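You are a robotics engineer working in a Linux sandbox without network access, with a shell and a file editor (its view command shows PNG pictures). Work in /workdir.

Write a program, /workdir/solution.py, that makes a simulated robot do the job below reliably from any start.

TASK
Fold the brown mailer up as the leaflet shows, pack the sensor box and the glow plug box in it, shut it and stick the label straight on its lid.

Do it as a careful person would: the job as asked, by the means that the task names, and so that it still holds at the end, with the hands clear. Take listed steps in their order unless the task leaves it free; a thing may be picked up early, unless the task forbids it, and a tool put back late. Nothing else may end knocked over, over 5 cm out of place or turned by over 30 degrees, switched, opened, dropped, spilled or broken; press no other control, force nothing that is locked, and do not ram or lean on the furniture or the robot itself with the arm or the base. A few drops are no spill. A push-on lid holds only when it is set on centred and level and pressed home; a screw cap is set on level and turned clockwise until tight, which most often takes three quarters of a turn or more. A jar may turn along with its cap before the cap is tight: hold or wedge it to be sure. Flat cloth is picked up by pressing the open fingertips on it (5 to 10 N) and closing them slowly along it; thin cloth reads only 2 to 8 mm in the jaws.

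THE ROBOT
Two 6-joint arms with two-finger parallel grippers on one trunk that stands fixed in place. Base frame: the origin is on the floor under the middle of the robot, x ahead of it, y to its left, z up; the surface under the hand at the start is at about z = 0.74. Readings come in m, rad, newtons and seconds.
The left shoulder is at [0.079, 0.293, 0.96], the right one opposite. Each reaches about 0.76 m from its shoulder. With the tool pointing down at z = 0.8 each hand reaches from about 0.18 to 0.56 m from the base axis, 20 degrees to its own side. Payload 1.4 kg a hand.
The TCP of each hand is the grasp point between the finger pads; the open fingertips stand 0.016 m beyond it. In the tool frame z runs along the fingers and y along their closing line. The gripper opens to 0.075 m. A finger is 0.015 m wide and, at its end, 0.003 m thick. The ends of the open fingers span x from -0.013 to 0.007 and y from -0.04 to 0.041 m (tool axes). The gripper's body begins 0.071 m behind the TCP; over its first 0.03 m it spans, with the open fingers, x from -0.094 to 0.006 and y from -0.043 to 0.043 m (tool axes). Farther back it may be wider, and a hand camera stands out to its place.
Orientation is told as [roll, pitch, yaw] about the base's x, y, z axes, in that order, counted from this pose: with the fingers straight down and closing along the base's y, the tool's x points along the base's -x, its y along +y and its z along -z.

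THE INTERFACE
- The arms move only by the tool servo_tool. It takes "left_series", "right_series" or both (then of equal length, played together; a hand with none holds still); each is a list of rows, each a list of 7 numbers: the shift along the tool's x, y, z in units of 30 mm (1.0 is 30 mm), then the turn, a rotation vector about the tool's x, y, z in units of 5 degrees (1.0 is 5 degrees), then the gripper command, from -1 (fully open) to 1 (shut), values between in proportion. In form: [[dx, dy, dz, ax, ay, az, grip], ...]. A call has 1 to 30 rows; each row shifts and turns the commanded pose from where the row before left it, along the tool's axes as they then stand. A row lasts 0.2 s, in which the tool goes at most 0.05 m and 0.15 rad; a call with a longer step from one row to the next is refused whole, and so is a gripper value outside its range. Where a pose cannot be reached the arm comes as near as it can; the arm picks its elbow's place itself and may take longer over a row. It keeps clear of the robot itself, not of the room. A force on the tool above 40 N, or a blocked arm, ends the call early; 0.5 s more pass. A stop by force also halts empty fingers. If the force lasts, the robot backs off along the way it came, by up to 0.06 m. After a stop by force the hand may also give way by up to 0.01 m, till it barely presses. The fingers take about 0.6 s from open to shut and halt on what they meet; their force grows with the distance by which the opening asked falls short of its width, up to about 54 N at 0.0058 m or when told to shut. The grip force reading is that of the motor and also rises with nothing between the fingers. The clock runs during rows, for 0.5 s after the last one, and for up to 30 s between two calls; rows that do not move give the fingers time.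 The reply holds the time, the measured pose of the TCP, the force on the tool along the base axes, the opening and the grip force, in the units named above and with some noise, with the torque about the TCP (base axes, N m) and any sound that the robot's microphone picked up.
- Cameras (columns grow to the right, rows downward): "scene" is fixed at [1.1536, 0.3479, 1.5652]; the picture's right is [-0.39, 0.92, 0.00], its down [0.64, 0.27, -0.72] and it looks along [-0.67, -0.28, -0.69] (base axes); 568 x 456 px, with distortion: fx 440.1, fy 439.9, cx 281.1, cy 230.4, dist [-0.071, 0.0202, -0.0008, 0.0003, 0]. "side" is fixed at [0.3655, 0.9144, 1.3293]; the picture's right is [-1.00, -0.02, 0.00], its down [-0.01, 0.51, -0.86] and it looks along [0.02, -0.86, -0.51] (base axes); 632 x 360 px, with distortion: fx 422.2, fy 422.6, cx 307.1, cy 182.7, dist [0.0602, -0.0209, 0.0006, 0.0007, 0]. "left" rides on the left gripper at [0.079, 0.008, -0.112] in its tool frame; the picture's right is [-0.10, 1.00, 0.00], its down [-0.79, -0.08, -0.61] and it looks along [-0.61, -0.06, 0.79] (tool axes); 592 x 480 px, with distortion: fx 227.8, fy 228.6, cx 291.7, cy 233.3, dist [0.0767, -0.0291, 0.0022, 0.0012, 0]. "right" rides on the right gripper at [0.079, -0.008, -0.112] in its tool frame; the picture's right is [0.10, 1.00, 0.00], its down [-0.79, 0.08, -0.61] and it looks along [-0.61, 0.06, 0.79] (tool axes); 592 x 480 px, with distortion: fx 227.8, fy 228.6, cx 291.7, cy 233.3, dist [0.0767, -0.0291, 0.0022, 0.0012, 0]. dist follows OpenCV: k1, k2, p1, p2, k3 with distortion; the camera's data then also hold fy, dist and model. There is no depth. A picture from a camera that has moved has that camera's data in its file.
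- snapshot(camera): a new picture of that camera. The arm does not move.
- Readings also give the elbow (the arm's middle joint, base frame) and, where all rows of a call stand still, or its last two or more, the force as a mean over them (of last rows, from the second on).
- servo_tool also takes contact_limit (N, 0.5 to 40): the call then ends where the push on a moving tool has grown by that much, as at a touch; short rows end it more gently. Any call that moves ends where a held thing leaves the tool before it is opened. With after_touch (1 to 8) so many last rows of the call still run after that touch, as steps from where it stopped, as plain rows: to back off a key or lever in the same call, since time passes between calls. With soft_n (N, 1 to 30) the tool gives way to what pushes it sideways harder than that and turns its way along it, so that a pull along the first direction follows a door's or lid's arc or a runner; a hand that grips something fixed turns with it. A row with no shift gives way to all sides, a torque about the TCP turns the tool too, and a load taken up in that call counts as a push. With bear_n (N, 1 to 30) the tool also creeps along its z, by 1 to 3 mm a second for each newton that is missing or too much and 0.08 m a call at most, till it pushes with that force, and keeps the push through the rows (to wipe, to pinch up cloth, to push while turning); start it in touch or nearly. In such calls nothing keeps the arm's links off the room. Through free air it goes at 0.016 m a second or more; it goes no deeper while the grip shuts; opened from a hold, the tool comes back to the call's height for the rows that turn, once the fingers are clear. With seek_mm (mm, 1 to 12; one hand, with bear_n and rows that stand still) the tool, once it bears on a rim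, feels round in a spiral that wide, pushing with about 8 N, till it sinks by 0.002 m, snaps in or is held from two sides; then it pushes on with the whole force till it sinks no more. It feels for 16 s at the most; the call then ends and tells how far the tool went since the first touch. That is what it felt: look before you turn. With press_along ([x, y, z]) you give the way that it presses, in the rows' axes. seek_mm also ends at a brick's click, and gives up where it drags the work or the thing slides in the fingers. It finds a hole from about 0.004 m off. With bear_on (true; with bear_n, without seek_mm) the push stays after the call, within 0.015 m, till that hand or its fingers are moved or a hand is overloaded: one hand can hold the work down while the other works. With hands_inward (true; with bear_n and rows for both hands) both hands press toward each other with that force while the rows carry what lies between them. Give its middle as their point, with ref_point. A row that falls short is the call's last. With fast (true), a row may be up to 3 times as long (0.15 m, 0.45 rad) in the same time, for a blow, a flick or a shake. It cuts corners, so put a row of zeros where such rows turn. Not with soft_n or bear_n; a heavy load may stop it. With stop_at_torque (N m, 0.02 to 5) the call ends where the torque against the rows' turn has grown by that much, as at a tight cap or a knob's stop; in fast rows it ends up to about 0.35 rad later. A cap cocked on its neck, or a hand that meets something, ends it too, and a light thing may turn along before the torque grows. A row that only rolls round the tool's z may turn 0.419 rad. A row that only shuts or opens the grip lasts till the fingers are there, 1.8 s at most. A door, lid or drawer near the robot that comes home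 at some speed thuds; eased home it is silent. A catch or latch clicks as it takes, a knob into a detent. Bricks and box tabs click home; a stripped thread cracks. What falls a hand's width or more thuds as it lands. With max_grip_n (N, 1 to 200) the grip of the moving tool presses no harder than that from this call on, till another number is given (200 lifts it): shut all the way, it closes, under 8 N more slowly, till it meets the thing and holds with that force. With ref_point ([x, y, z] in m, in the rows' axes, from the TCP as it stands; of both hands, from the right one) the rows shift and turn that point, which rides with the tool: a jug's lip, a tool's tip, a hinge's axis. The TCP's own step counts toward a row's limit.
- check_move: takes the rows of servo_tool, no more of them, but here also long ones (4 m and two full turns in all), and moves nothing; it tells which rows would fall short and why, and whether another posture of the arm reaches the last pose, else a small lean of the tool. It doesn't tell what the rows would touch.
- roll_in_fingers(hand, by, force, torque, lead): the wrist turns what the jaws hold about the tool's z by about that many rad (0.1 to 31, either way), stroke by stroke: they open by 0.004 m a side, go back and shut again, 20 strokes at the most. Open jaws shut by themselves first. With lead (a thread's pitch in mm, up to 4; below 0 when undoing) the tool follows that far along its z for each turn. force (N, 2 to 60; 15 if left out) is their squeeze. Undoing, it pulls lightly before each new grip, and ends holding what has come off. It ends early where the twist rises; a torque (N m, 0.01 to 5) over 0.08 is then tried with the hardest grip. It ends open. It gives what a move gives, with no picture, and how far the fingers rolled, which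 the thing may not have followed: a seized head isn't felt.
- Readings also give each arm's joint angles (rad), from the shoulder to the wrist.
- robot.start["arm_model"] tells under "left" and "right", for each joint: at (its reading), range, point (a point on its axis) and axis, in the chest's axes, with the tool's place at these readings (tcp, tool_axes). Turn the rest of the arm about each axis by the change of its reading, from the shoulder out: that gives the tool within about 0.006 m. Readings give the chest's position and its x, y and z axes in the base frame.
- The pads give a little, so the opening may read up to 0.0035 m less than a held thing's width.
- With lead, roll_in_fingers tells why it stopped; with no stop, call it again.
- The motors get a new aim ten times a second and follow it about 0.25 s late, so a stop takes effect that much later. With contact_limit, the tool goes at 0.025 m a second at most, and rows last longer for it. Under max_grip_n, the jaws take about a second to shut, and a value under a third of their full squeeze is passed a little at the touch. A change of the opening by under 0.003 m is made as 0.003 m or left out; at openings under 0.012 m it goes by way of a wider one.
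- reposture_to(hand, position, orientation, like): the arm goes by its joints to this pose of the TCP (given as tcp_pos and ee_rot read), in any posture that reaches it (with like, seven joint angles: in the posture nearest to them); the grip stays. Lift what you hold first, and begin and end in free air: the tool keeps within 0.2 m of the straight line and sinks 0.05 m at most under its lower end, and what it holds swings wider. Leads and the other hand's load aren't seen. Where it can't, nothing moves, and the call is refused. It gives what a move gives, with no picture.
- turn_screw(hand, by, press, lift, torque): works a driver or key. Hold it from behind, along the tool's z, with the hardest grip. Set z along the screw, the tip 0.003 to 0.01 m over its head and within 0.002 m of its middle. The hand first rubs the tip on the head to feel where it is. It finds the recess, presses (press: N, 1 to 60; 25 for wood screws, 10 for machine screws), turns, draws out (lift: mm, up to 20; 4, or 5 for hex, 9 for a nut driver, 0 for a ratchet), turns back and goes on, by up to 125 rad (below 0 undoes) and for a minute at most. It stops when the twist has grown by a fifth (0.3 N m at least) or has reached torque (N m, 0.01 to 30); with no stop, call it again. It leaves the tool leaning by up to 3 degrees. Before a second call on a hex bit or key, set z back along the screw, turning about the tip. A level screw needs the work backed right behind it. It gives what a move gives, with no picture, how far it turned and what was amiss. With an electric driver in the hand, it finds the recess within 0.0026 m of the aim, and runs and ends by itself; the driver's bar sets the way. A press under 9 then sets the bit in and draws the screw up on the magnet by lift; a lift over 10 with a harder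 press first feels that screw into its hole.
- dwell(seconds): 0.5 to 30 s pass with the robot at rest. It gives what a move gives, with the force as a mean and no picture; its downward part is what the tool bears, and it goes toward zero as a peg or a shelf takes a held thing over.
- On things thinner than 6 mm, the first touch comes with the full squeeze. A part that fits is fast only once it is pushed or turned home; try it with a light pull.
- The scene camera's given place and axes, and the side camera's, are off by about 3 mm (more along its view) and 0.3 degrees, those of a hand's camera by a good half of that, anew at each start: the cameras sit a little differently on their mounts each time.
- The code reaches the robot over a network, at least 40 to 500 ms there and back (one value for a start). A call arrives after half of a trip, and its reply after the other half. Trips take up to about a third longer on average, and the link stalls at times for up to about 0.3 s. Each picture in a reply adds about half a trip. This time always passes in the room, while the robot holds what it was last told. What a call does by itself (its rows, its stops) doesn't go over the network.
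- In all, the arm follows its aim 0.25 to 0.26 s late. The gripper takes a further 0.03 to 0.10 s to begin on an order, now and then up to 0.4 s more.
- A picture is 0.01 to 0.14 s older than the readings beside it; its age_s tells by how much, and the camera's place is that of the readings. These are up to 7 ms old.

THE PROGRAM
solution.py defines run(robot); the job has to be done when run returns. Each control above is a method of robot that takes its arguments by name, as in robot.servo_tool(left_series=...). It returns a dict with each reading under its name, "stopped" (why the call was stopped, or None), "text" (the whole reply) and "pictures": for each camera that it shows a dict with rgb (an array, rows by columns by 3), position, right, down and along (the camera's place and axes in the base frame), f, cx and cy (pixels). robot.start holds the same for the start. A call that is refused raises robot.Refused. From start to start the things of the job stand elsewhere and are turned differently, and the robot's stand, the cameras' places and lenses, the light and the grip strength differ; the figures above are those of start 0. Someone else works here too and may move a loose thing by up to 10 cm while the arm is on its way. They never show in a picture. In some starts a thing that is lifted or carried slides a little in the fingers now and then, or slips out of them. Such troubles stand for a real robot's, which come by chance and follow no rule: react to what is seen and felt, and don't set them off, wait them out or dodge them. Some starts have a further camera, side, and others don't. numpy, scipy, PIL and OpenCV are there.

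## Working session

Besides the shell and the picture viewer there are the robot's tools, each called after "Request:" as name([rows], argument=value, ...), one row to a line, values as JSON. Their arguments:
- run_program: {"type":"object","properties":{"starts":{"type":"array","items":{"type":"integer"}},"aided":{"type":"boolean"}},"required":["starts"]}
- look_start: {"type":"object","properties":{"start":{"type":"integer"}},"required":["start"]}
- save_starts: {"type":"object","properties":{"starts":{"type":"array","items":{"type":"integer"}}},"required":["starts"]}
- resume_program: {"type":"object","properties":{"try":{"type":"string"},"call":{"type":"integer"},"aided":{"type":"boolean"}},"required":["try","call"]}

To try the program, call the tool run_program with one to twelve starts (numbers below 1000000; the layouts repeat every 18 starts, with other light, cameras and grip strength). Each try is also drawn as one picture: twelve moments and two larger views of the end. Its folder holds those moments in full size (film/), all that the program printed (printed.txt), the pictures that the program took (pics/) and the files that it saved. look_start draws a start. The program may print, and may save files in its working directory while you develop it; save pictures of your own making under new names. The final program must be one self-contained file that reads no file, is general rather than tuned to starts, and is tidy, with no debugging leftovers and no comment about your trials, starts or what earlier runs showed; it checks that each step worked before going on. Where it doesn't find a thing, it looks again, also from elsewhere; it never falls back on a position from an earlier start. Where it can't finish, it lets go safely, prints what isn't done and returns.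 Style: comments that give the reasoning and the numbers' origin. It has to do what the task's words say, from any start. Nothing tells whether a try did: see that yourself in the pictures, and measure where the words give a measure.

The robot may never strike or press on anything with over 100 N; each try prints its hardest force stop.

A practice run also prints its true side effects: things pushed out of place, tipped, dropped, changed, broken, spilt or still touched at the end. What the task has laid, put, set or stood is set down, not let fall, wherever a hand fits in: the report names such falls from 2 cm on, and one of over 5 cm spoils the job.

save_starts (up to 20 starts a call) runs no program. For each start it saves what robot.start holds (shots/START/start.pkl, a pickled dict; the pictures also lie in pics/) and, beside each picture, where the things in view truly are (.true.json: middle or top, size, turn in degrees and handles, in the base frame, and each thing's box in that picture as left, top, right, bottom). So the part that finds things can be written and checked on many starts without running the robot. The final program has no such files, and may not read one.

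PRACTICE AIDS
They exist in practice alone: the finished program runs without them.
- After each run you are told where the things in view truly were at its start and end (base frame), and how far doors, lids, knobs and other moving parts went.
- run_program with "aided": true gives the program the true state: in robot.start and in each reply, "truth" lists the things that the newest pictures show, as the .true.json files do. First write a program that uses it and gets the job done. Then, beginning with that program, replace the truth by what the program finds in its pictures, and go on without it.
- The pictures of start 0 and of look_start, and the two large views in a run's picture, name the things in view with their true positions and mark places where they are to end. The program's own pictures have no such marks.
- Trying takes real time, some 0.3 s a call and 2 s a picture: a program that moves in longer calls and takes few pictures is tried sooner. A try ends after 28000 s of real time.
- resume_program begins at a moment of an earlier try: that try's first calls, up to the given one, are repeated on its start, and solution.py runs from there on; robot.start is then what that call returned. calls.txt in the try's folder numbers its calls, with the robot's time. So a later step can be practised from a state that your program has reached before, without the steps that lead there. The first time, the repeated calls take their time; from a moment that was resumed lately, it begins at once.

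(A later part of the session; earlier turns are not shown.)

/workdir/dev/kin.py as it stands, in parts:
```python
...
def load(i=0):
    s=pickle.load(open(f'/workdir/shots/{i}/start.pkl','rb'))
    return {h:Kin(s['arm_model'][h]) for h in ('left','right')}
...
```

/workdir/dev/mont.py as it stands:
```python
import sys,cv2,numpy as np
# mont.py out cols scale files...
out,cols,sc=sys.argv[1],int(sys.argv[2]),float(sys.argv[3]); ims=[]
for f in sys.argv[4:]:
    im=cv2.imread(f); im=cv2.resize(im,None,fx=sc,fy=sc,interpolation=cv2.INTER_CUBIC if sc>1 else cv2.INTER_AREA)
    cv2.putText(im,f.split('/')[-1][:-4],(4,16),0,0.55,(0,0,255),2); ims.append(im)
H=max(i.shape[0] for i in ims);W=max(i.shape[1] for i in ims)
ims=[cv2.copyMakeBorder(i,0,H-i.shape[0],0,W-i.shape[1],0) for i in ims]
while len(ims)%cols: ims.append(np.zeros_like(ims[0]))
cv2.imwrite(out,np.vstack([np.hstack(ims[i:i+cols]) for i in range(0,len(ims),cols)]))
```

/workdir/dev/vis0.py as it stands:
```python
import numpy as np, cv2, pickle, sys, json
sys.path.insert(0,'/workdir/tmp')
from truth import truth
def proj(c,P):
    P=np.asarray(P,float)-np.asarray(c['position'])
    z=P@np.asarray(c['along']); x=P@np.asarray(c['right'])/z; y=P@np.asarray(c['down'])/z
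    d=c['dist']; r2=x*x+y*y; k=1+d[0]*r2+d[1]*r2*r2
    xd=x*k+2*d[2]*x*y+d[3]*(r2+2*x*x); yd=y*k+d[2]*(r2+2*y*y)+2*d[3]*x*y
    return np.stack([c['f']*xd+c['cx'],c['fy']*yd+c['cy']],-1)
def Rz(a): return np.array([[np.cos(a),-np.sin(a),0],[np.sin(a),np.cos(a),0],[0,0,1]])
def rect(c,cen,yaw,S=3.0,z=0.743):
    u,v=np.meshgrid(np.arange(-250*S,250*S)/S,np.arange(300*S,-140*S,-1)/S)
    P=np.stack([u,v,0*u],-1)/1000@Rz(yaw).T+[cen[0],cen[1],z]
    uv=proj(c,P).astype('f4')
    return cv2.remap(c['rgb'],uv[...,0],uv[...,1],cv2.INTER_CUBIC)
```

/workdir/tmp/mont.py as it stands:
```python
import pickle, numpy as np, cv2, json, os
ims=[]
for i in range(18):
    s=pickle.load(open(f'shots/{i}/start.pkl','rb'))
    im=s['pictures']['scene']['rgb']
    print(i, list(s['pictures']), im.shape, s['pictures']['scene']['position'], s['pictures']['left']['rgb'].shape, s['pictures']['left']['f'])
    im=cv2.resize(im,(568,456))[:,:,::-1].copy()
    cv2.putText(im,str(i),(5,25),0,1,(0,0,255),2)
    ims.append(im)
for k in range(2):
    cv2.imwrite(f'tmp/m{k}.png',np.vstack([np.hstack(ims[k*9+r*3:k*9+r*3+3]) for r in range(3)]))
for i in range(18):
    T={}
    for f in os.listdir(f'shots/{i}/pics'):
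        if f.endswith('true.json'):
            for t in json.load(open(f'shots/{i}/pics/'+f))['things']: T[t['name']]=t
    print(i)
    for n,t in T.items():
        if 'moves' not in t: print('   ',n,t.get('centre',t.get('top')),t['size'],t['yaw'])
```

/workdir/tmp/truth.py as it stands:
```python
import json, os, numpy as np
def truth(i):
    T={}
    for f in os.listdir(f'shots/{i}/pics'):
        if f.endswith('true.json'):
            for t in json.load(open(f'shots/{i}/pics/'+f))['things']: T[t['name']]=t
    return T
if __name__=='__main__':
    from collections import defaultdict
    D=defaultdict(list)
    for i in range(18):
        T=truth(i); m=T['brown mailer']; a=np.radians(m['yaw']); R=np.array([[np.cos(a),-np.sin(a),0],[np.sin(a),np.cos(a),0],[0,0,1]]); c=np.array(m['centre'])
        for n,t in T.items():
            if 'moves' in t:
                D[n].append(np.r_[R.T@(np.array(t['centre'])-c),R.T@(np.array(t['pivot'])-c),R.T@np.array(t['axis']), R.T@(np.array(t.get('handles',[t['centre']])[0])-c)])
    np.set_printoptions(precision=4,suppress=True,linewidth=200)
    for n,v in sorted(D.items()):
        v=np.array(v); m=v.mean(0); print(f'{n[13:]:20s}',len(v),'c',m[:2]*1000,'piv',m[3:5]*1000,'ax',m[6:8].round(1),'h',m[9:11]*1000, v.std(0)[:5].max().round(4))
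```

View /workdir/tmp/a.png

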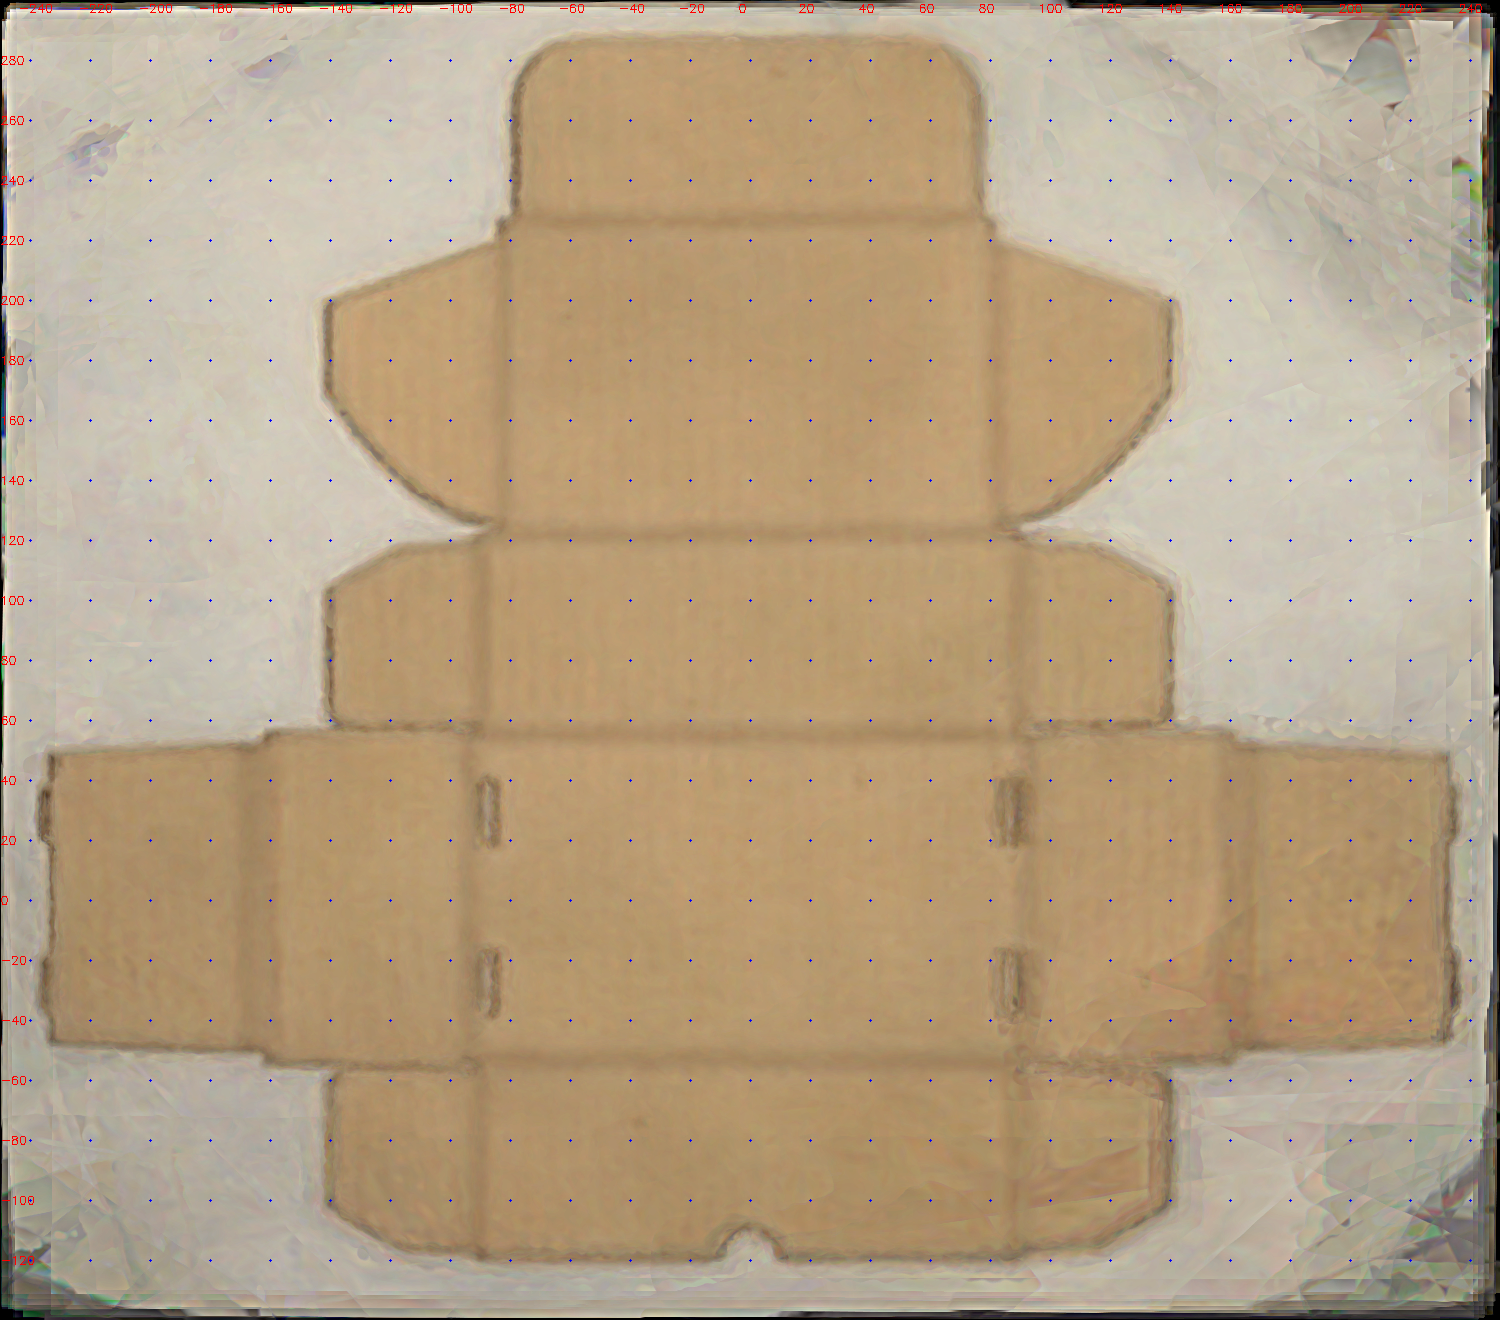

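```bash
cd /workdir; cat > dev/base0.py <<'E'
import numpy as np, pickle, cv2
from scipy.spatial.transform import Rotation as Rot
np.set_printoptions(precision=2,suppress=True,linewidth=200)
DOWN=np.diag([-1.,1,-1])
def rot(r): return Rot.from_euler('xyz',r).as_matrix()@DOWN
def rpy(R): return Rot.from_matrix(R@DOWN).as_euler('xyz')
J=[0,1,3,4,5,6]
class Kin:
    def __init__(s,m,chest=(0,0,0.96)):
        s.at=np.array(m['at'])[J]; s.lim=np.array(m['range'])[J]
        s.pt=np.array(m['point'])[J]+chest; ax=np.array(m['axis'])[J]; s.ax=ax/np.linalg.norm(ax,axis=1)[:,None]
        s.p0=np.array(m['tcp'])+chest; s.R0=Rot.from_matrix(np.array(m['tool_axes']).T).as_matrix()
    def fk(s,q,full=False):
        R=np.eye(3); t=np.zeros(3); P=[];A=[]
        Rs=Rot.from_rotvec(s.ax*(q-s.at)[:,None]).as_matrix()
        for i in range(6):
            P.append(R@s.pt[i]+t); A.append(R@s.ax[i])
            t=t+R@(s.pt[i]-Rs[i]@s.pt[i]); R=R@Rs[i]
        p=R@s.p0+t; Rt=R@s.R0
        return (p,Rt,np.array(P),np.array(A)) if full else (p,Rt)
    def ik(s,p,R,q=None):
        q=s.at.copy() if q is None else q.copy()
        for it in range(60):
            pp,RR,P,A=s.fk(q,True)
            e=np.r_[p-pp,0.2*Rot.from_matrix(R@RR.T).as_rotvec()]
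            if np.linalg.norm(e)<1e-5: break
            Jm=np.vstack([np.cross(A,pp-P).T,0.2*A.T])
            d=np.linalg.solve(Jm.T@Jm+1e-4*np.eye(6),Jm.T@e); d*=min(1,0.4/np.abs(d).max())
            q=np.clip(q+d,s.lim[:,0],s.lim[:,1])
        return q,np.linalg.norm(e)
class Rig:
    def __init__(s,robot):
        s.robot=robot; s.last=robot.start; s.LOG=[]
        s.cmd={h:(np.array(s.last[h+'_tcp_pos']),rot(s.last[h+'_ee_rot'])) for h in ('left','right')}
        s.K={h:Kin(robot.start['arm_model'][h]) for h in s.cmd}
        s.q={h:s.K[h].at.copy() for h in s.cmd}
    def ok(s,h,p,R,m=0.05):
        p0,R0=s.cmd[h]; q=s.q[h]; w=Rot.from_matrix(R0.T@R).as_rotvec(); K=s.K[h]
        for t in (0.25,0.5,0.75,1):
            q,e=K.ik(p0+t*(p-p0),R0@Rot.from_rotvec(w*t).as_matrix(),q)
            if e>1e-3 or (q-K.lim[:,0]).min()<m or (K.lim[:,1]-q).min()<m: return False
        return True
    def go(s,h,p,R,g=-1,step=0.035,tail=0,tag='',**kw):
        p=np.array(p,float); p0,R0=s.cmd[h]
        w=Rot.from_matrix(R0.T@R).as_rotvec()
        n=int(max(1,np.ceil(np.linalg.norm(p-p0)/step),np.ceil(np.linalg.norm(w)/0.12)))
        rows=[];Rc=R0
        for i in range(n):
            rows.append(list(Rc.T@(p-p0)/n/0.03)+list(np.degrees(w/n)/5)+[g]); Rc=Rc@Rot.from_rotvec(w/n).as_matrix()
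        rows+=[[0]*6+[g]]*tail
        r=s.robot.servo_tool(**{h+'_series':rows},**kw); s.cmd[h]=(p,R); s.last=r
        s.q[h]=s.K[h].ik(p,R,np.array(r[h+'_joint angles'])[J])[0]
        s.LOG.append(dict(kind='go',h=h,p=p,R=R,qc=s.q[h].copy(),tag=tag,r={k:v for k,v in r.items() if k not in('truth',)}))
        return r
    def snap(s,c):
        r=s.robot.snapshot(camera=c); s.LOG.append(dict(kind='snap',c=c,pic=r['pictures'][c],last={k:v for k,v in s.last.items() if k not in('truth','pictures')},truth=r.get('truth'))); return r
    def save(s): pickle.dump(dict(log=s.LOG,start=s.robot.start),open('log.pkl','wb'))
E
cat > dev/e1.py <<'E'
def run(robot):
    g=Rig(robot); rng=np.random.default_rng(1)
    m=[t for t in robot.start['truth'] if t['name']=='brown mailer'][0]
    a=np.radians(m['yaw']); c=np.array(m['centre'])+0.04*np.array([-np.sin(a),np.cos(a),0])
    for h,sg in (('left',1),('right',-1)):
        o='right' if h=='left' else 'left'
        g.go(o,[0.3,-sg*0.40,0.95],DOWN)
        n=0
        for it in range(3000):
            tilt=rng.uniform(0,0.9); az=rng.uniform(-np.pi,np.pi)
            R=Rot.from_rotvec([tilt*np.cos(az),tilt*np.sin(az),0]).as_matrix()@rot([0,0,rng.uniform(-2.5,2.5)])
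            p=c+[rng.uniform(-0.08,0.08),rng.uniform(-0.08,0.08),0]-R[:,2]*rng.uniform(0.05,0.17)
            if p[2]<0.80 or p[0]>0.56 or p[0]<0.27: continue
            if not g.ok(h,p,R): continue
            if np.linalg.norm(Rot.from_matrix(R@g.cmd[h][1].T).as_rotvec())>1.6: continue
            g.go(h,p,R,g=1); g.snap(h); n+=1
            if n>=30: break
        g.go(h,g.cmd[h][0]+[0,0,0.03],g.cmd[h][1],g=1)
        g.go(h,[0.38,sg*0.1,0.88],rot([0,0,-sg*0.5]),g=1)
        if h=='left':
            for d in np.vstack([np.eye(3),-np.eye(3)])[[0,3,1,4,2,5]]:
                for k in range(8): g.go(h,g.cmd[h][0]+0.003*d,g.cmd[h][1],g=1,tag='step')
    g.save()
E
cat dev/base0.py dev/e1.py > solution.py
```

```text
(no output)
```

Request:
run_program(starts=[16,4], aided=true)

```text
start 16: the program ran to its end; ended at 209 s after 174 calls; force stops 0; side effects: none; picture: runs/004_start16/film.png
truly, at the start (base frame, m): brown mailer middle [0.392, -0.004, 0.741], turned -55.0 degrees; sensor box middle [0.559, 0.31, 0.75], turned 61.0 degrees; brown mailer inside top [0.395, -0.001, 0.743], turned -55.0 degrees; glow plug box middle [0.42, 0.286, 0.749], turned -31.0 degrees; label middle [0.317, -0.408, 0.815], turned -119.0 degrees; brown mailer left back ear middle [0.397, 0.139, 0.741], turned to 0.0 degrees (shut 90.0, open 0.0); brown mailer left wall top middle [0.298, 0.131, 0.741], turned to 0.0 degrees (shut 90.0, open 0.0); brown mailer left outer wall middle [0.319, 0.101, 0.741], turned to -0.0 degrees (shut 90.0, open 0.0); brown mailer left inner wall middle [0.278, 0.161, 0.741], turned to 0.0 degrees (shut 90.0, open 0.0); brown mailer left lid wing middle [0.473, 0.183, 0.741], turned to 0.0 degrees (shut 90.0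, open 0.0); brown mailer left front ear middle [0.256, 0.041, 0.741], turned to -0.0 degrees (shut 90.0, open 0.0); brown mailer back wall middle [0.464, 0.046, 0.741], turned to -0.0 degrees (shut 90.0, open 0.0); brown mailer lid middle [0.534, 0.095, 0.741], turned to -0.0 degrees (shut 90.0, open 0.0); brown mailer front wall middle [0.32, -0.053, 0.741], turned to 0.0 degrees (shut 90.0, open 0.0); brown mailer right front ear middle [0.386, -0.146, 0.741], turned to -0.0 degrees (shut 90.0, open 0.0); brown mailer tuck flap middle [0.602, 0.142, 0.741], turned to -0.0 degrees (shut 90.0, open 0.0)
truly, at the end (base frame, m): brown mailer middle [0.392, -0.004, 0.741], turned -55.0 degrees; sensor box middle [0.559, 0.31, 0.75], turned 61.0 degrees; brown mailer inside top [0.395, -0.001, 0.743], turned -55.0 degrees; glow plug box middle [0.42, 0.286, 0.749], turned -31.0 degrees; label middle [0.317, -0.408, 0.815], turned -119.0 degrees; brown mailer right front ear middle [0.386, -0.146, 0.741], turned to -0.0 degrees (shut 90.0, open 0.0); brown mailer right outer wall middle [0.464, -0.108, 0.741], turned to -0.0 degrees (shut 90.0, open 0.0); brown mailer right wall top middle [0.485, -0.138, 0.741], turned to 0.0 degrees (shut 90.0, open 0.0); brown mailer front wall middle [0.32, -0.053, 0.741], turned to 0.0 degrees (shut 90.0, open 0.0); brown mailer right inner wall middle [0.506, -0.168, 0.741], turned to 0.0 degrees (shut 90.0, open 0.0); brown mailer right back ear middle [0.527, -0.048, 0.741], turned to 0.0 degrees (shut 90.0, open 0.0); brown mailer back wall middle [0.464, 0.046, 0.741], turned to -0.0 degrees (shut 90.0, open 0.0); brown mailer left front ear middle [0.256, 0.041, 0.741], turned to -0.0 degrees (shut 90.0, open 0.0); brown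 mailer right lid wing middle [0.595, 0.007, 0.741], turned to 0.0 degrees (shut 90.0, open 0.0); brown mailer left outer wall middle [0.319, 0.101, 0.741], turned to -0.0 degrees (shut 90.0, open 0.0); brown mailer lid middle [0.534, 0.095, 0.741], turned to -0.0 degrees (shut 90.0, open 0.0)
truly, parts that move: brown mailer left back ear turns from 90 (shut) to 0 (open) degrees: 0 at the start, 0 to 0 on the way, 0 at the end; brown mailer left wall top turns from 90 (shut) to 0 (open) degrees: 0 at the start, 0 to 0 on the way, 0 at the end; brown mailer left outer wall turns from 90 (shut) to 0 (open) degrees: -0 at the start, -0 to -0 on the way, -0 at the end; brown mailer left inner wall turns from 90 (shut) to 0 (open) degrees: 0 at the start, 0 to 0 on the way, 0 at the end; brown mailer left lid wing turns from 90 (shut) to 0 (open) degrees: 0 at the start, 0 to 0 on the way, 0 at the end; brown mailer left front ear turns from 90 (shut) to 0 (open) degrees: -0 at the start, -0 to -0 on the way, -0 at the end; brown mailer back wall turns from 90 (shut) to 0 (open) degrees: -0 at the start, -0 to -0 on the way, -0 at the end; brown mailer lid turns from 90 (shut) to 0 (open) degrees: -0 at the start, -0 to -0 on the way, -0 at the end

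start 4: the program ran to its end; ended at 202 s after 174 calls; force stops 0; side effects: none; picture: runs/004_start4/film.png
truly, at the start (base frame, m): brown mailer middle [0.407, 0.008, 0.741], turned -65.0 degrees; sensor box middle [0.34, 0.43, 0.75], turned -40.0 degrees; brown mailer inside top [0.41, 0.01, 0.743], turned -65.0 degrees; glow plug box middle [0.443, 0.277, 0.749], turned -174.0 degrees; label middle [0.366, -0.357, 0.815], turned -97.0 degrees; brown mailer left inner wall middle [0.323, 0.19, 0.741], turned to 0.0 degrees (shut 90.0, open 0.0); brown mailer left wall top middle [0.338, 0.157, 0.741], turned to 0.0 degrees (shut 90.0, open 0.0); brown mailer left outer wall middle [0.353, 0.123, 0.741], turned to -0.0 degrees (shut 90.0, open 0.0); brown mailer front wall middle [0.327, -0.029, 0.741], turned to 0.0 degrees (shut 90.0, open 0.0); brown mailer left back ear middle [0.437, 0.148, 0.741], turned to 0.0 degrees (shut 90.0, open 0.0); brown mailer right front ear middle [0.376, -0.131, 0.741], turned to -0.0 degrees (shut 90.0, open 0.0); brown mailer left front ear middle [0.281, 0.075, 0.741], turned to -0.0 degrees (shut 90.0, open 0.0); brown mailer left lid wing middle [0.519, 0.178, 0.741], turned to 0.0 degrees (shut 90.0, open 0.0); brown mailer right outer wall middle [0.46, -0.107, 0.741], turned to -0.0 degrees (shut 90.0, open 0.0); brown mailer back wall middle [0.486, 0.045, 0.741], turned to -0.0 degrees (shut 90.0, open 0.0); brown mailer right wall top middle [0.475, -0.141, 0.741], turned to 0.0 degrees (shut 90.0, open 0.0)
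truly, at the end (base frame, m): brown mailer middle [0.407, 0.008, 0.741], turned -65.0 degrees; sensor box middle [0.34, 0.43, 0.75], turned -40.0 degrees; brown mailer inside top [0.41, 0.01, 0.743], turned -65.0 degrees; glow plug box middle [0.443, 0.277, 0.749], turned -174.0 degrees; label middle [0.366, -0.357, 0.815], turned -97.0 degrees; brown mailer right front ear middle [0.376, -0.131, 0.741], turned to -0.0 degrees (shut 90.0, open 0.0); brown mailer right outer wall middle [0.46, -0.107, 0.741], turned to -0.0 degrees (shut 90.0, open 0.0); brown mailer right wall top middle [0.475, -0.141, 0.741], turned to 0.0 degrees (shut 90.0, open 0.0); brown mailer front wall middle [0.327, -0.029, 0.741], turned to 0.0 degrees (shut 90.0, open 0.0); brown mailer right inner wall middle [0.491, -0.174, 0.741], turned to 0.0 degrees (shut 90.0, open 0.0); brown mailer right back ear middle [0.533, -0.059, 0.741], turned to 0.0 degrees (shut 90.0, open 0.0); brown mailer back wall middle [0.486, 0.045, 0.741], turned to -0.0 degrees (shut 90.0, open 0.0); brown mailer left front ear middle [0.281, 0.075, 0.741], turned to -0.0 degrees (shut 90.0, open 0.0); label feeder middle [0.409, -0.362, 0.777], turned -97.0 degrees; brown mailer right lid wing middle [0.609, -0.016, 0.741], turned to 0.0 degrees (shut 90.0, open 0.0); brown mailer left outer wall middle [0.353, 0.123, 0.741], turned to -0.0 degrees (shut 90.0, open 0.0)
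truly, parts that move: brown mailer left inner wall turns from 90 (shut) to 0 (open) degrees: 0 at the start, 0 to 0 on the way, 0 at the end; brown mailer left wall top turns from 90 (shut) to 0 (open) degrees: 0 at the start, 0 to 0 on the way, 0 at the end; brown mailer left outer wall turns from 90 (shut) to 0 (open) degrees: -0 at the start, -0 to -0 on the way, -0 at the end; brown mailer front wall turns from 90 (shut) to 0 (open) degrees: 0 at the start, 0 to 0 on the way, 0 at the end; brown mailer left back ear turns from 90 (shut) to 0 (open) degrees: 0 at the start, 0 to 0 on the way, 0 at the end; brown mailer right front ear turns from 90 (shut) to 0 (open) degrees: -0 at the start, -0 to -0 on the way, -0 at the end; brown mailer left front ear turns from 90 (shut) to 0 (open) degrees: -0 at the start, -0 to -0 on the way, -0 at the end; brown mailer left lid wing turns from 90 (shut) to 0 (open) degrees: 0 at the start, 0 to 0 on the way, 0 at the end
```

```bash
cd /workdir; cat > tmp/an1.py <<'E'
import sys; sys.path.insert(0,'dev')
from base0 import *
L=pickle.load(open('runs/004_start16/log.pkl','rb'))['log']
prev={}
n=0
for e in L:
    if e['kind']!='go': continue
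    h=e['h']; q=np.array(e['r'][h+'_joint angles'])[J]
    if h in prev and h=='left':
        n+=1
        if n<12 or (e['tag']=='step' and n%2==0): print(e['tag'],'dq',np.round((e['qc']-prev[h])*1000).astype(int),'err',np.round((q-e['qc'])*1000).astype(int),'p',(np.array(e['r'][h+'_tcp_pos'])-e['p'])*1000,'F',e['r'][h+'_contact_force'])
    prev[h]=e['qc']
E
python3 tmp/an1.py; python3 dev/mont.py tmp/a.png 3 0.9 $(ls runs/004_start16/pics/*left.png | tail -n 6)
```

```text
 dq [-339 -610  580 -506 -513  519] err [ 0 12 -8  6  1 -6] p [ 0.31 -0.11 -2.29] F [1.5, -1.5, -0.7]
 dq [-364  -36  232 -483 -343 -945] err [  0 -10  -2   6   8   4] p [0.78 0.95 3.68] F [-2.6, 0.4, 0.8]
 dq [ 333  352 -669  760  235 -532] err [-2 -9  4 -1 -6  4] p [-0.11  0.18  2.28] F [-5.0, 2.9, -1.0]
 dq [-376  102  159 -376 -254  565] err [  2 -12 -10   7   2  -2] p [ 2.36 -1.28  6.91] F [1.6, -0.4, 0.3]
 dq [ 682 -520  868 -811  537 -663] err [-6  7 -1  0 -9  5] p [-0.1   0.73 -2.6 ] F [2.0, -1.5, -1.0]
 dq [-439  -41   57  -83 -429 -413] err [ 0 -2 12 -2  4  6] p [-2.71  2.57 -2.53] F [1.0, -1.4, -0.1]
 dq [  252   601 -1208  1138   171  -251] err [ -2 -26  29 -12  -8   6] p [-2.28  1.77  3.78] F [-5.7, 5.6, -0.7]
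 dq [  -43   115    44   175   192 -1346] err [  2  -5 -10   7  -6   8] p [-0.42 -2.54  3.46] F [0.7, -0.7, 0.7]
 dq [ -25  -25 -385  122 -229  820] err [ 1  3 16 -2  1 -8] p [-2.01  1.99 -5.23] F [-4.3, 3.7, -2.0]
 dq [  96  167   40 -171   95 -395] err [ -7 -12  -3   7  -7   2] p [1.28 0.64 5.64] F [-0.8, 1.2, 1.2]
 dq [ -524  -588  1276 -1217  -652  -375] err [-4 16 -8  4  2  6] p [ 0.15  1.8  -4.84] F [4.3, -1.7, -2.0]
step dq [ -4  10 -17   7   0  -4] err [ -3 -26  26 -15  -7  -2] p [-2.   1.2  3.3] F [-2.8, 1.2, -0.9]
step dq [ -4  11 -18   7   0  -4] err [  2 -21  24 -16  -7   5] p [-2.3 -1.   1.7] F [-5.4, 4.1, -0.2]
step dq [ -4  11 -18   7   0  -4] err [  4 -17  16 -13  -7   6] p [-1.3 -1.9  2.8] F [-3.5, 2.0, -0.3]
step dq [ -3  11 -19   8   0  -3] err [  5 -23  27 -18  -7   8] p [-2.9 -2.2  2.3] F [-4.4, 1.4, -0.2]
step dq [  3 -11  19  -8   0   3] err [  2 -11   6  -9  -7   4] p [ 0.6 -2.4  2.9] F [2.9, -1.5, 1.0]
step dq [  3 -11  18  -7   0   3] err [-2  6  8 -4 -7 -3] p [-1.4  0.5 -4.2] F [2.9, -2.1, -0.2]
step dq [  4 -11  18  -7   0   4] err [-3  7  7 -4 -7 -5] p [-0.8  1.  -3.8] F [3.2, -2.3, 0.9]
step dq [  4 -10  17  -7   0   4] err [-6  7  3 -4 -7 -7] p [ 0.   1.2 -3.5] F [2.8, -1.0, -0.4]
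step dq [-6 -6 10 -4  0 -6] err [-1  4  7 -5 -7 -1] p [-1.2  0.1 -3.3] F [3.3, -1.4, 0.3]
step dq [-6 -6 10 -4  0 -6] err [ 0  6  3 -4 -7  3] p [-1.1 -1.1 -3.1] F [3.3, -2.1, 0.3]
step dq [-6 -6 10 -4  0 -6] err [ 2  6  6 -4 -7  4] p [-2.  -1.1 -3. ] F [2.3, -1.8, 0.1]
step dq [-6 -6  9 -3  0 -6] err [ 2  5  5 -4 -7  5] p [-2.  -1.4 -3.1] F [4.2, -2.4, 0.1]
step dq [ 6  6 -9  3  0  6] err [-1  1 14 -9 -7 -2] p [-2.5  0.5 -3.9] F [-0.1, -1.1, -0.1]
step dq [ 6  6 -9  4  0  6] err [ -5 -10  20 -14  -7  -6] p [-1.3  1.4 -1.8] F [-1.0, 1.1, -1.5]
step dq [  6   6 -10   4   0   6] err [ -3 -20  21 -12  -7  -6] p [-0.7  1.2  2.2] F [-3.4, 1.4, 0.0]
step dq [  6   6 -10   4   0   6] err [ -5 -17  16 -12  -7  -8] p [0.3 1.2 2.3] F [-2.2, 2.4, -0.9]
step dq [ 0 -3 -8 11  0  0] err [ -6 -15  15 -12  -7  -9] p [0.6 1.  2.1] F [-2.4, 1.5, -0.5]
step dq [ 0 -2 -8 11  0  0] err [ -6 -10  17 -11  -7  -9] p [-0.4  2.5 -0.5] F [-4.2, 2.6, -0.9]
step dq [ 0 -2 -9 11  0  0] err [ -6  -6  19 -13  -7  -8] p [-0.7  1.6 -2.2] F [-0.6, 1.4, -0.4]
step dq [ 0 -2 -9 11  0  0] err [ -4  -2  18 -12  -7  -6] p [-1.3  1.3 -3.4] F [0.0, 0.2, -1.5]
step dq [  0   2   9 -11   0   0] err [-6 -2  8 -7 -7 -8] p [ 0.4  1.2 -0.8] F [4.4, -2.8, 1.1]
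step dq [  0   2   9 -11   0   0] err [-4 -6  5 -4 -7 -6] p [0.7 0.6 0.9] F [1.2, -0.6, 1.7]
step dq [  0   2   9 -11   0   0] err [ -4 -10   5  -8  -7  -6] p [1.4 0.6 2.1] F [0.9, -0.3, 0.5]
step dq [  0   2   8 -11   0   0] err [ -4 -15   1  -3  -7  -6] p [ 2.  -0.3  5.2] F [0.4, -1.1, 0.7]
```

View /workdir/tmp/a.png

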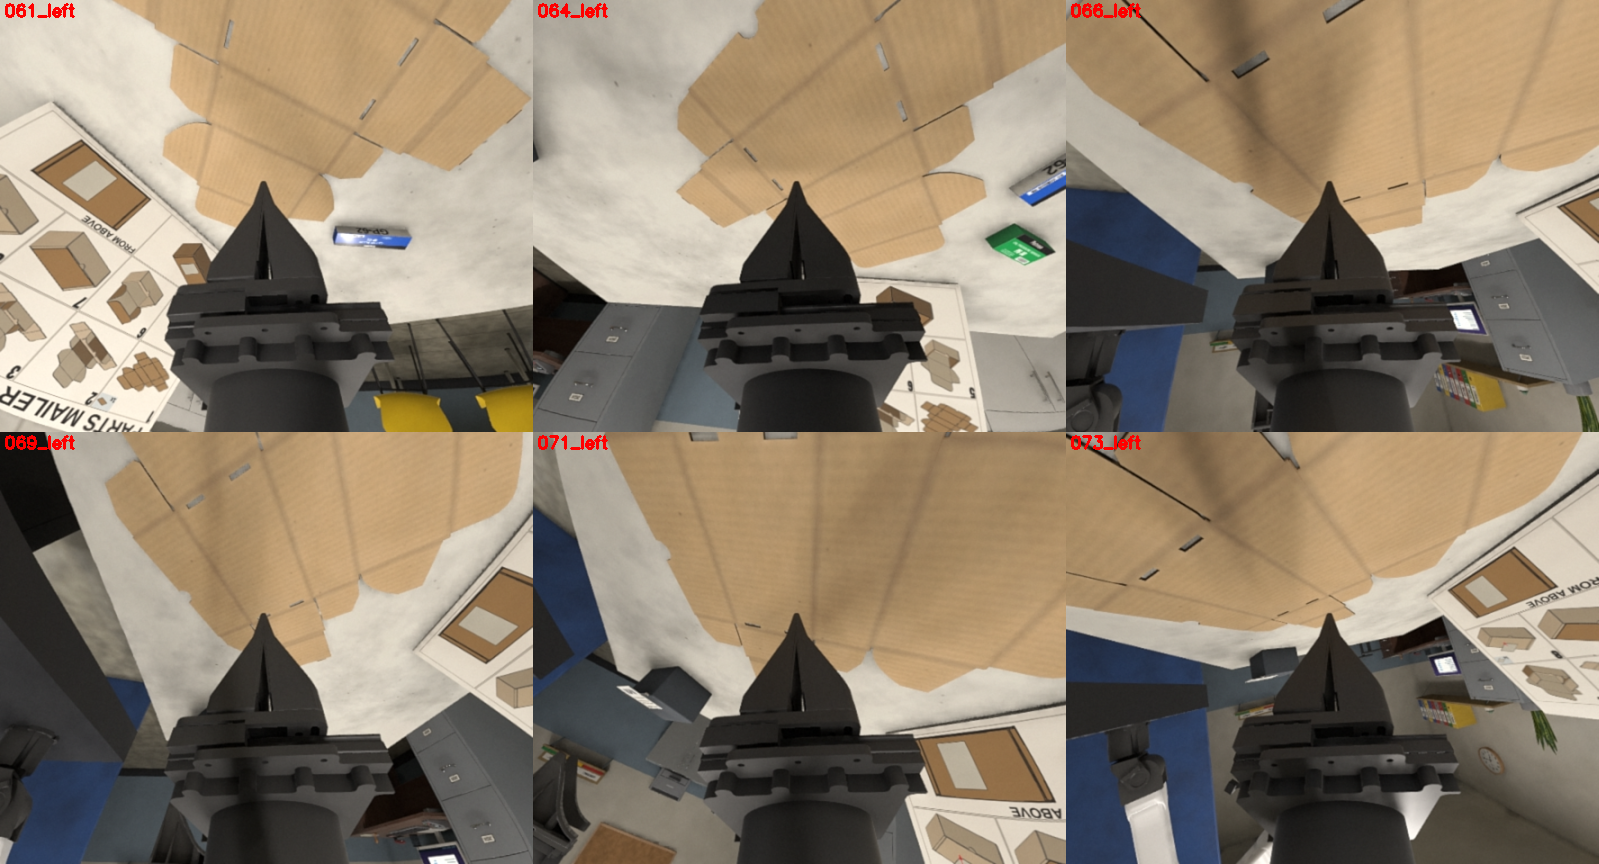

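```bash
cd /workdir; cat > dev/fit0.py <<'E'
import sys; sys.path.insert(0,'/workdir/dev')
from base0 import *
from vis0 import proj,Rz
from scipy.ndimage import map_coordinates
def arc(cx,cy,r,a0,a1,n=4): return [(cx+r*np.cos(a),cy+r*np.sin(a)) for a in np.radians(np.linspace(a0,a1,n))]
# right half, counter-clockwise, open chains
CH=[[(12,-120.3),(90,-120.3)],[(92,-118),(116,-117),(139.5,-102),(139.5,-60)],[(143,-55.3),(160,-55.3)],[(163,-51.5),(231.5,-48)],[(231.5,-48),(231.5,-39)],[(231.5,-17),(231.5,17)],[(231.5,39),(231.5,48),(163,51.5)],[(160,55.3),(143,55.3)],
 [(139.5,60),(139.5,102),(116,117),(100,117.7)],[(100,127.5),(105,131),(120,144),(139.5,168),(139.5,198),(84,218.5)],[(77,228),(77,265)]+arc(57,266,20,15,90,5)+[(0,286)]]
def samples(CH,ds=6):
    P=[];N=[];I=[]
    k=0
    for ch in CH:
        ch=np.array(ch,float)
        for a,b in zip(ch[:-1],ch[1:]):
            L=np.linalg.norm(b-a); n=max(1,int(L/ds)); t=(b-a)/L
            for s in (np.arange(n)+.5)/n: P.append(a+s*(b-a)); N.append([t[1],-t[0]]); I.append(k)
            k+=1
    P=np.array(P);N=np.array(N);I=np.array(I)
    return np.vstack([P,P*[-1,1]])/1000,np.vstack([N,N*[-1,1]]),np.r_[I,I]
P2,N2,ID=samples(CH)
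def chroma(rgb):
    f=rgb.astype('f4'); return np.log((f[...,0]+6)/(f[...,2]+6)),f.mean(-1)
def moved(c,x):
    R=Rot.from_rotvec(x[3:]).as_matrix(); d=dict(c)
    d['position']=np.array(c['position'])+x[:3]
    for k in('right','down','along'): d[k]=R@np.array(c[k])
    return d
def fitcam(c,cen,yaw,x0=None,ranges=(40,25,14,8,5,3,3),T=0.0028):
    ch,lum=chroma(c['rgb']); ch=cv2.GaussianBlur(ch,(0,0),0.6); H,W=ch.shape
    R=Rz(yaw); P=np.c_[P2,np.zeros(len(P2))]@R.T+[cen[0],cen[1],0.74]; N=np.c_[N2,np.zeros(len(P2))]@R.T
    x=np.zeros(6) if x0 is None else x0.copy()
    piv=np.array(c['position'])
    for rg in ranges:
        cc=moved(c,x); Q=P.copy(); Q[:,2]+=T*(((cc['position']-P)*N).sum(1)<0)
        dz=(Q-cc['position'])@cc['along']; dd=np.linalg.norm(Q-cc['position'],axis=1)
        Tn=np.c_[-N[:,1],N[:,0],N[:,2]]
        uv=proj(cc,Q); t=proj(cc,Q+1e-4*Tn)-uv; n=np.c_[t[:,1],-t[:,0]]; n/=np.linalg.norm(n,axis=1)[:,None]
        n*=np.sign(((proj(cc,Q+1e-4*N)-uv)*n).sum(1))[:,None]
        ok=(dz>0.5*dd)&(uv[:,0]>4)&(uv[:,0]<W-5)&(uv[:,1]>4)&(uv[:,1]<H-5)
        s=np.arange(-rg-3,rg+3.01,0.5); pts=uv[:,None]+s[None,:,None]*n[:,None]
        v=map_coordinates(ch,[pts[...,1],pts[...,0]],order=1,mode='nearest'); l=map_coordinates(lum,[pts[...,1],pts[...,0]],order=1,mode='nearest')
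        g=(v[:,:-6]-v[:,6:])*(l[:,6:]>85)*(l[:,:-6]>50); sc=s[3:-3]
        k=np.argmax(g*(1-0.3*np.abs(sc)/rg),1); i=np.arange(len(k)); k=np.clip(k,3,len(sc)-4); ok&=g[i,k]>0.17
        ww=np.clip(g[i[:,None],k[:,None]+np.arange(-3,4)]-0.5*g[i,k][:,None],1e-6,None)
        off=(ww*sc[k[:,None]+np.arange(-3,4)]).sum(1)/ww.sum(1)
        tgt=uv+off[:,None]*n
        for it in range(5):
            u0=proj(moved(c,x),Q); r=((u0-tgt)*n).sum(1)
            Jm=np.stack([((proj(moved(c,x+1e-5*e),Q)-u0)*n).sum(1)/1e-5 for e in np.eye(6)],1)
            w=ok/(1+(r/max(0.5,rg/5))**2); w=np.nan_to_num(w); r=np.nan_to_num(r); Jm=np.nan_to_num(Jm)
            Pr=np.diag(1/np.array([.012]*3+[.07]*3)**2)*(max(1,rg/3))**2
            A=(Jm.T*w)@Jm
            x=x-np.linalg.solve(A+Pr,(Jm.T*w)@r+Pr@x)
    inl=ok&(np.abs(r)<1.2)
    mm=np.abs(((proj(cc,Q+1e-3*N)-proj(cc,Q))*n).sum(1))
    return x,A,dict(n=inl.sum(),nok=ok.sum(),rms=np.sqrt(np.mean(r[inl]**2)) if inl.any() else 9,uv=u0,ok=ok,inl=inl,res=-r/mm,mm=mm)
E
cat > tmp/an2.py <<'E'
import sys; sys.path.insert(0,'dev')
from fit0 import *
for run in sys.argv[1:]:
    D=pickle.load(open(f'runs/{run}/log.pkl','rb')); m=[t for t in D['start']['truth'] if t['name']=='brown mailer'][0]
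    out=[];res=[]
    for e in D['log']:
        if e['kind']=='go': lastgo=e
        if e['kind']!='snap': continue
        c=e['pic']; h=e['c']
        x,A,i=fitcam(c,m['centre'],np.radians(m['yaw']))
        p=np.array(e['last'][h+'_tcp_pos']); R=rot(e['last'][h+'_ee_rot'])
        dp=np.array(c['position'])+x[:3]+Rot.from_rotvec(x[3:]).apply(p-c['position'])-p
        sd=np.sqrt(np.diag(np.linalg.inv(A+1e-3*np.eye(6))))
        if len(out)%3==0: print(h,i['n'],i['nok'],'%.2f'%i['rms'],'dtcp',dp*1000,'rot tool',np.degrees(R.T@x[3:]),'base',np.degrees(x[3:]),'sd %.1f'%(sd[:3].max()*1000))
        out.append(dict(h=h,x=x,A=A,n=i['n'],nok=i['nok'],p=p,R=R,dp=dp,q=np.array(e['last'][h+'_joint angles'])[J],qc=lastgo['qc'],cam={k:v for k,v in c.items() if k!='rgb'}))
        if i['n']>100: res.append(np.where(i['inl']&(i['mm']>0.6),i['res'],np.nan))
    pickle.dump((out,D['start']['arm_model']),open(f'tmp/{run}.pkl','wb'))
    res=np.array(res); print(np.array([np.nanmedian(res[:,ID==k]) for k in range(ID.max()+1)]))
E
python3 tmp/an2.py 004_start16 004_start4 2>&1 | grep -v Warn
```

```text
left 186 189 0.29 dtcp [-11.46 -11.87  -8.87] rot tool [ 2.79  0.74 -1.28] base [-3.14 -0.36 -0.08] sd 0.6
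left 161 161 0.15 dtcp [-5.28 -8.91 -0.64] rot tool [ 2.87 -3.28  1.22] base [-3.46 -2.62 -1.27] sd 0.8
left 185 188 0.23 dtcp [-6.14 -5.46  9.07] rot tool [ 0.61 -4.28  2.23] base [-2.01 -4.04 -1.81] sd 0.4
left 115 115 0.21 dtcp [ -4.37 -10.44  -2.1 ] rot tool [-1.84 -3.62  1.55] base [-3.54 -1.93 -1.63] sd 1.6
left 127 127 0.15 dtcp [-6.1  -6.81  4.81] rot tool [ 1.46 -3.58  0.42] base [-2.33 -2.44 -1.93] sd 1.4
left 169 169 0.24 dtcp [-2.24 -5.13  2.04] rot tool [-2.08 -3.78  2.5 ] base [-2.78 -3.87 -1.45] sd 0.5
left 135 139 0.26 dtcp [ 2.31 -6.39 -4.17] rot tool [ 0.25 -4.42  3.06] base [-3.22 -4.15 -1.18] sd 0.3
left 110 110 0.34 dtcp [-5.09 -6.64  5.97] rot tool [ 3.72 -0.61  0.66] base [-1.81 -2.93 -1.66] sd 1.1
left 137 137 0.20 dtcp [-3.4  -7.83  4.02] rot tool [4.04 0.76 1.46] base [-2.37 -3.35 -1.49] sd 1.1
left 125 125 0.16 dtcp [ -4.73 -10.15  -1.2 ] rot tool [-0.95 -4.08  1.62] base [-3.69 -2.08 -1.5 ] sd 2.0
right 139 139 0.29 dtcp [ 0.58 -1.27 -2.63] rot tool [-1.77  0.79 -0.22] base [ 1.33 -1.39 -0.33] sd 0.5
right 144 144 0.18 dtcp [-0.39  3.67  1.53] rot tool [ 0.07 -1.92 -1.07] base [ 1.41 -1.69  0.13] sd 0.7
right 112 112 0.23 dtcp [-2.    4.64 -4.26] rot tool [ 0.35 -2.14  0.66] base [ 1.99 -1.08 -0.16] sd 1.2
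right 107 107 0.26 dtcp [ 0.74  2.27 -2.03] rot tool [-1.98  0.3   0.04] base [ 1.49 -1.33 -0.06] sd 1.0
right 102 103 0.24 dtcp [-0.37  2.18 -2.21] rot tool [-1.82  0.67  0.05] base [ 1.55 -1.17 -0.03] sd 0.7
right 184 185 0.20 dtcp [-1.31  2.34 -0.48] rot tool [-1.47  0.47  1.05] base [ 1.79 -0.49  0.15] sd 0.5
right 130 130 0.18 dtcp [ 0.46  3.87 -3.56] rot tool [-0.95 -2.36 -0.32] base [ 1.5  -2.07 -0.23] sd 0.7
right 138 138 0.31 dtcp [ 5.34  0.42 -5.53] rot tool [-1.72 -1.38 -0.27] base [ 1.22 -1.76 -0.58] sd 0.4
right 141 141 0.19 dtcp [-1.7   3.99  2.57] rot tool [ 0.17 -2.17  0.16] base [ 1.83 -1.    0.64] sd 1.0
right 166 166 0.21 dtcp [-1.15  5.46  1.66] rot tool [-0.21 -2.17 -0.65] base [ 1.71 -1.43  0.47] sd 1.0
[ 0.04 -0.01 -0.05 -0.05 -0.14 -0.16  0.12  0.05  0.13 -0.01  0.06 -0.05  0.04  0.18 -0.65  0.31  0.46  0.01  0.11  0.02 -0.25 -0.39 -0.42 -0.51 -0.26  0.08]
left 147 160 0.23 dtcp [ 4.22 -2.21 -0.52] rot tool [-0.14 -2.74 -0.2 ] base [ 0.99 -2.35 -1.04] sd 0.8
left 159 159 0.16 dtcp [ 2.8  -0.19 -2.06] rot tool [-1.74 -1.89  0.58] base [ 1.33 -2.18 -0.64] sd 0.9
left 181 181 0.17 dtcp [ 1.22 -0.22 -0.3 ] rot tool [-2.08 -0.59  1.01] base [ 1.5  -1.8   0.45] sd 0.3
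left 96 96 0.23 dtcp [ 2.59 -1.89 -0.2 ] rot tool [-1.05  1.76  0.55] base [ 1.15 -1.69 -0.57] sd 0.9
left 142 142 0.22 dtcp [ 0.99 -1.29 -1.09] rot tool [-1.6  -1.94  1.01] base [ 1.69 -2.   -0.69] sd 0.9
left 177 178 0.23 dtcp [ 1.13 -2.42 -0.43] rot tool [-1.85  1.09  1.  ] base [ 1.67 -1.51 -0.72] sd 0.5
left 99 99 0.26 dtcp [-1.51 -0.7  -3.33] rot tool [ 0.89 -2.26  1.07] base [ 2.05 -1.55 -0.65] sd 1.1
left 105 105 0.31 dtcp [ 0.22  0.4  -0.69] rot tool [-0.37 -2.35  0.76] base [ 2.05 -1.42 -0.11] sd 1.1
left 136 136 0.22 dtcp [-0.4  -0.82 -1.95] rot tool [ 0.48 -2.56  0.79] base [ 2.12 -1.52 -0.77] sd 1.0
left 126 127 0.18 dtcp [ 0.36 -0.71 -0.94] rot tool [-1.44  1.22  0.87] base [ 1.55 -1.33  0.35] sd 0.4
right 147 148 0.30 dtcp [-15.54  -4.27  -5.59] rot tool [ 3.86 -1.29 -2.04] base [-2.16  2.55  3.09] sd 0.5
right 162 162 0.17 dtcp [-0.86 -5.48 -6.21] rot tool [-1.56  3.19 -0.53] base [-1.45  2.32  2.32] sd 0.4
right 152 152 0.21 dtcp [ -4.78 -12.31  -3.75] rot tool [-2.25  3.48 -3.58] base [-3.23  3.44  2.77] sd 0.5
right 139 139 0.23 dtcp [ 2.28 -8.88  0.95] rot tool [ 3.31  1.42 -2.77] base [-2.26  2.8   2.78] sd 0.6
right 160 160 0.22 dtcp [-0.04 -6.2  -4.7 ] rot tool [ 3.93  0.05 -1.78] base [-2.44  2.38  2.64] sd 0.9
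right 113 114 0.20 dtcp [ 2.78 -9.02 -2.31] rot tool [ 3.76 -0.72 -2.57] base [-2.64  2.75  2.58] sd 0.9
right 146 146 0.21 dtcp [-4.   -7.92 -5.1 ] rot tool [-3.15  2.58 -1.51] base [-1.99  2.66  2.79] sd 0.4
right 163 164 0.21 dtcp [  3.68 -10.35   2.31] rot tool [ 0.96  3.39 -2.85] base [-2.35  2.66  2.82] sd 0.6
right 165 165 0.19 dtcp [ 11.69 -16.82  -0.48] rot tool [-1.39  3.39 -4.26] base [-4.71  1.98  2.32] sd 0.8
right 111 111 0.21 dtcp [-4.42 -1.01 -3.57] rot tool [ 3.93 -0.75 -1.75] base [-1.86  2.83  2.76] sd 1.0
[ 0.05 -0.02 -0.06 -0.05 -0.16 -0.15  0.11  0.02  0.03 -0.05  0.02 -0.04  0.1   0.13 -0.53  0.22  0.44 -0.    0.13  0.01 -0.29 -0.45 -0.47 -0.54 -0.21  0.07]
```

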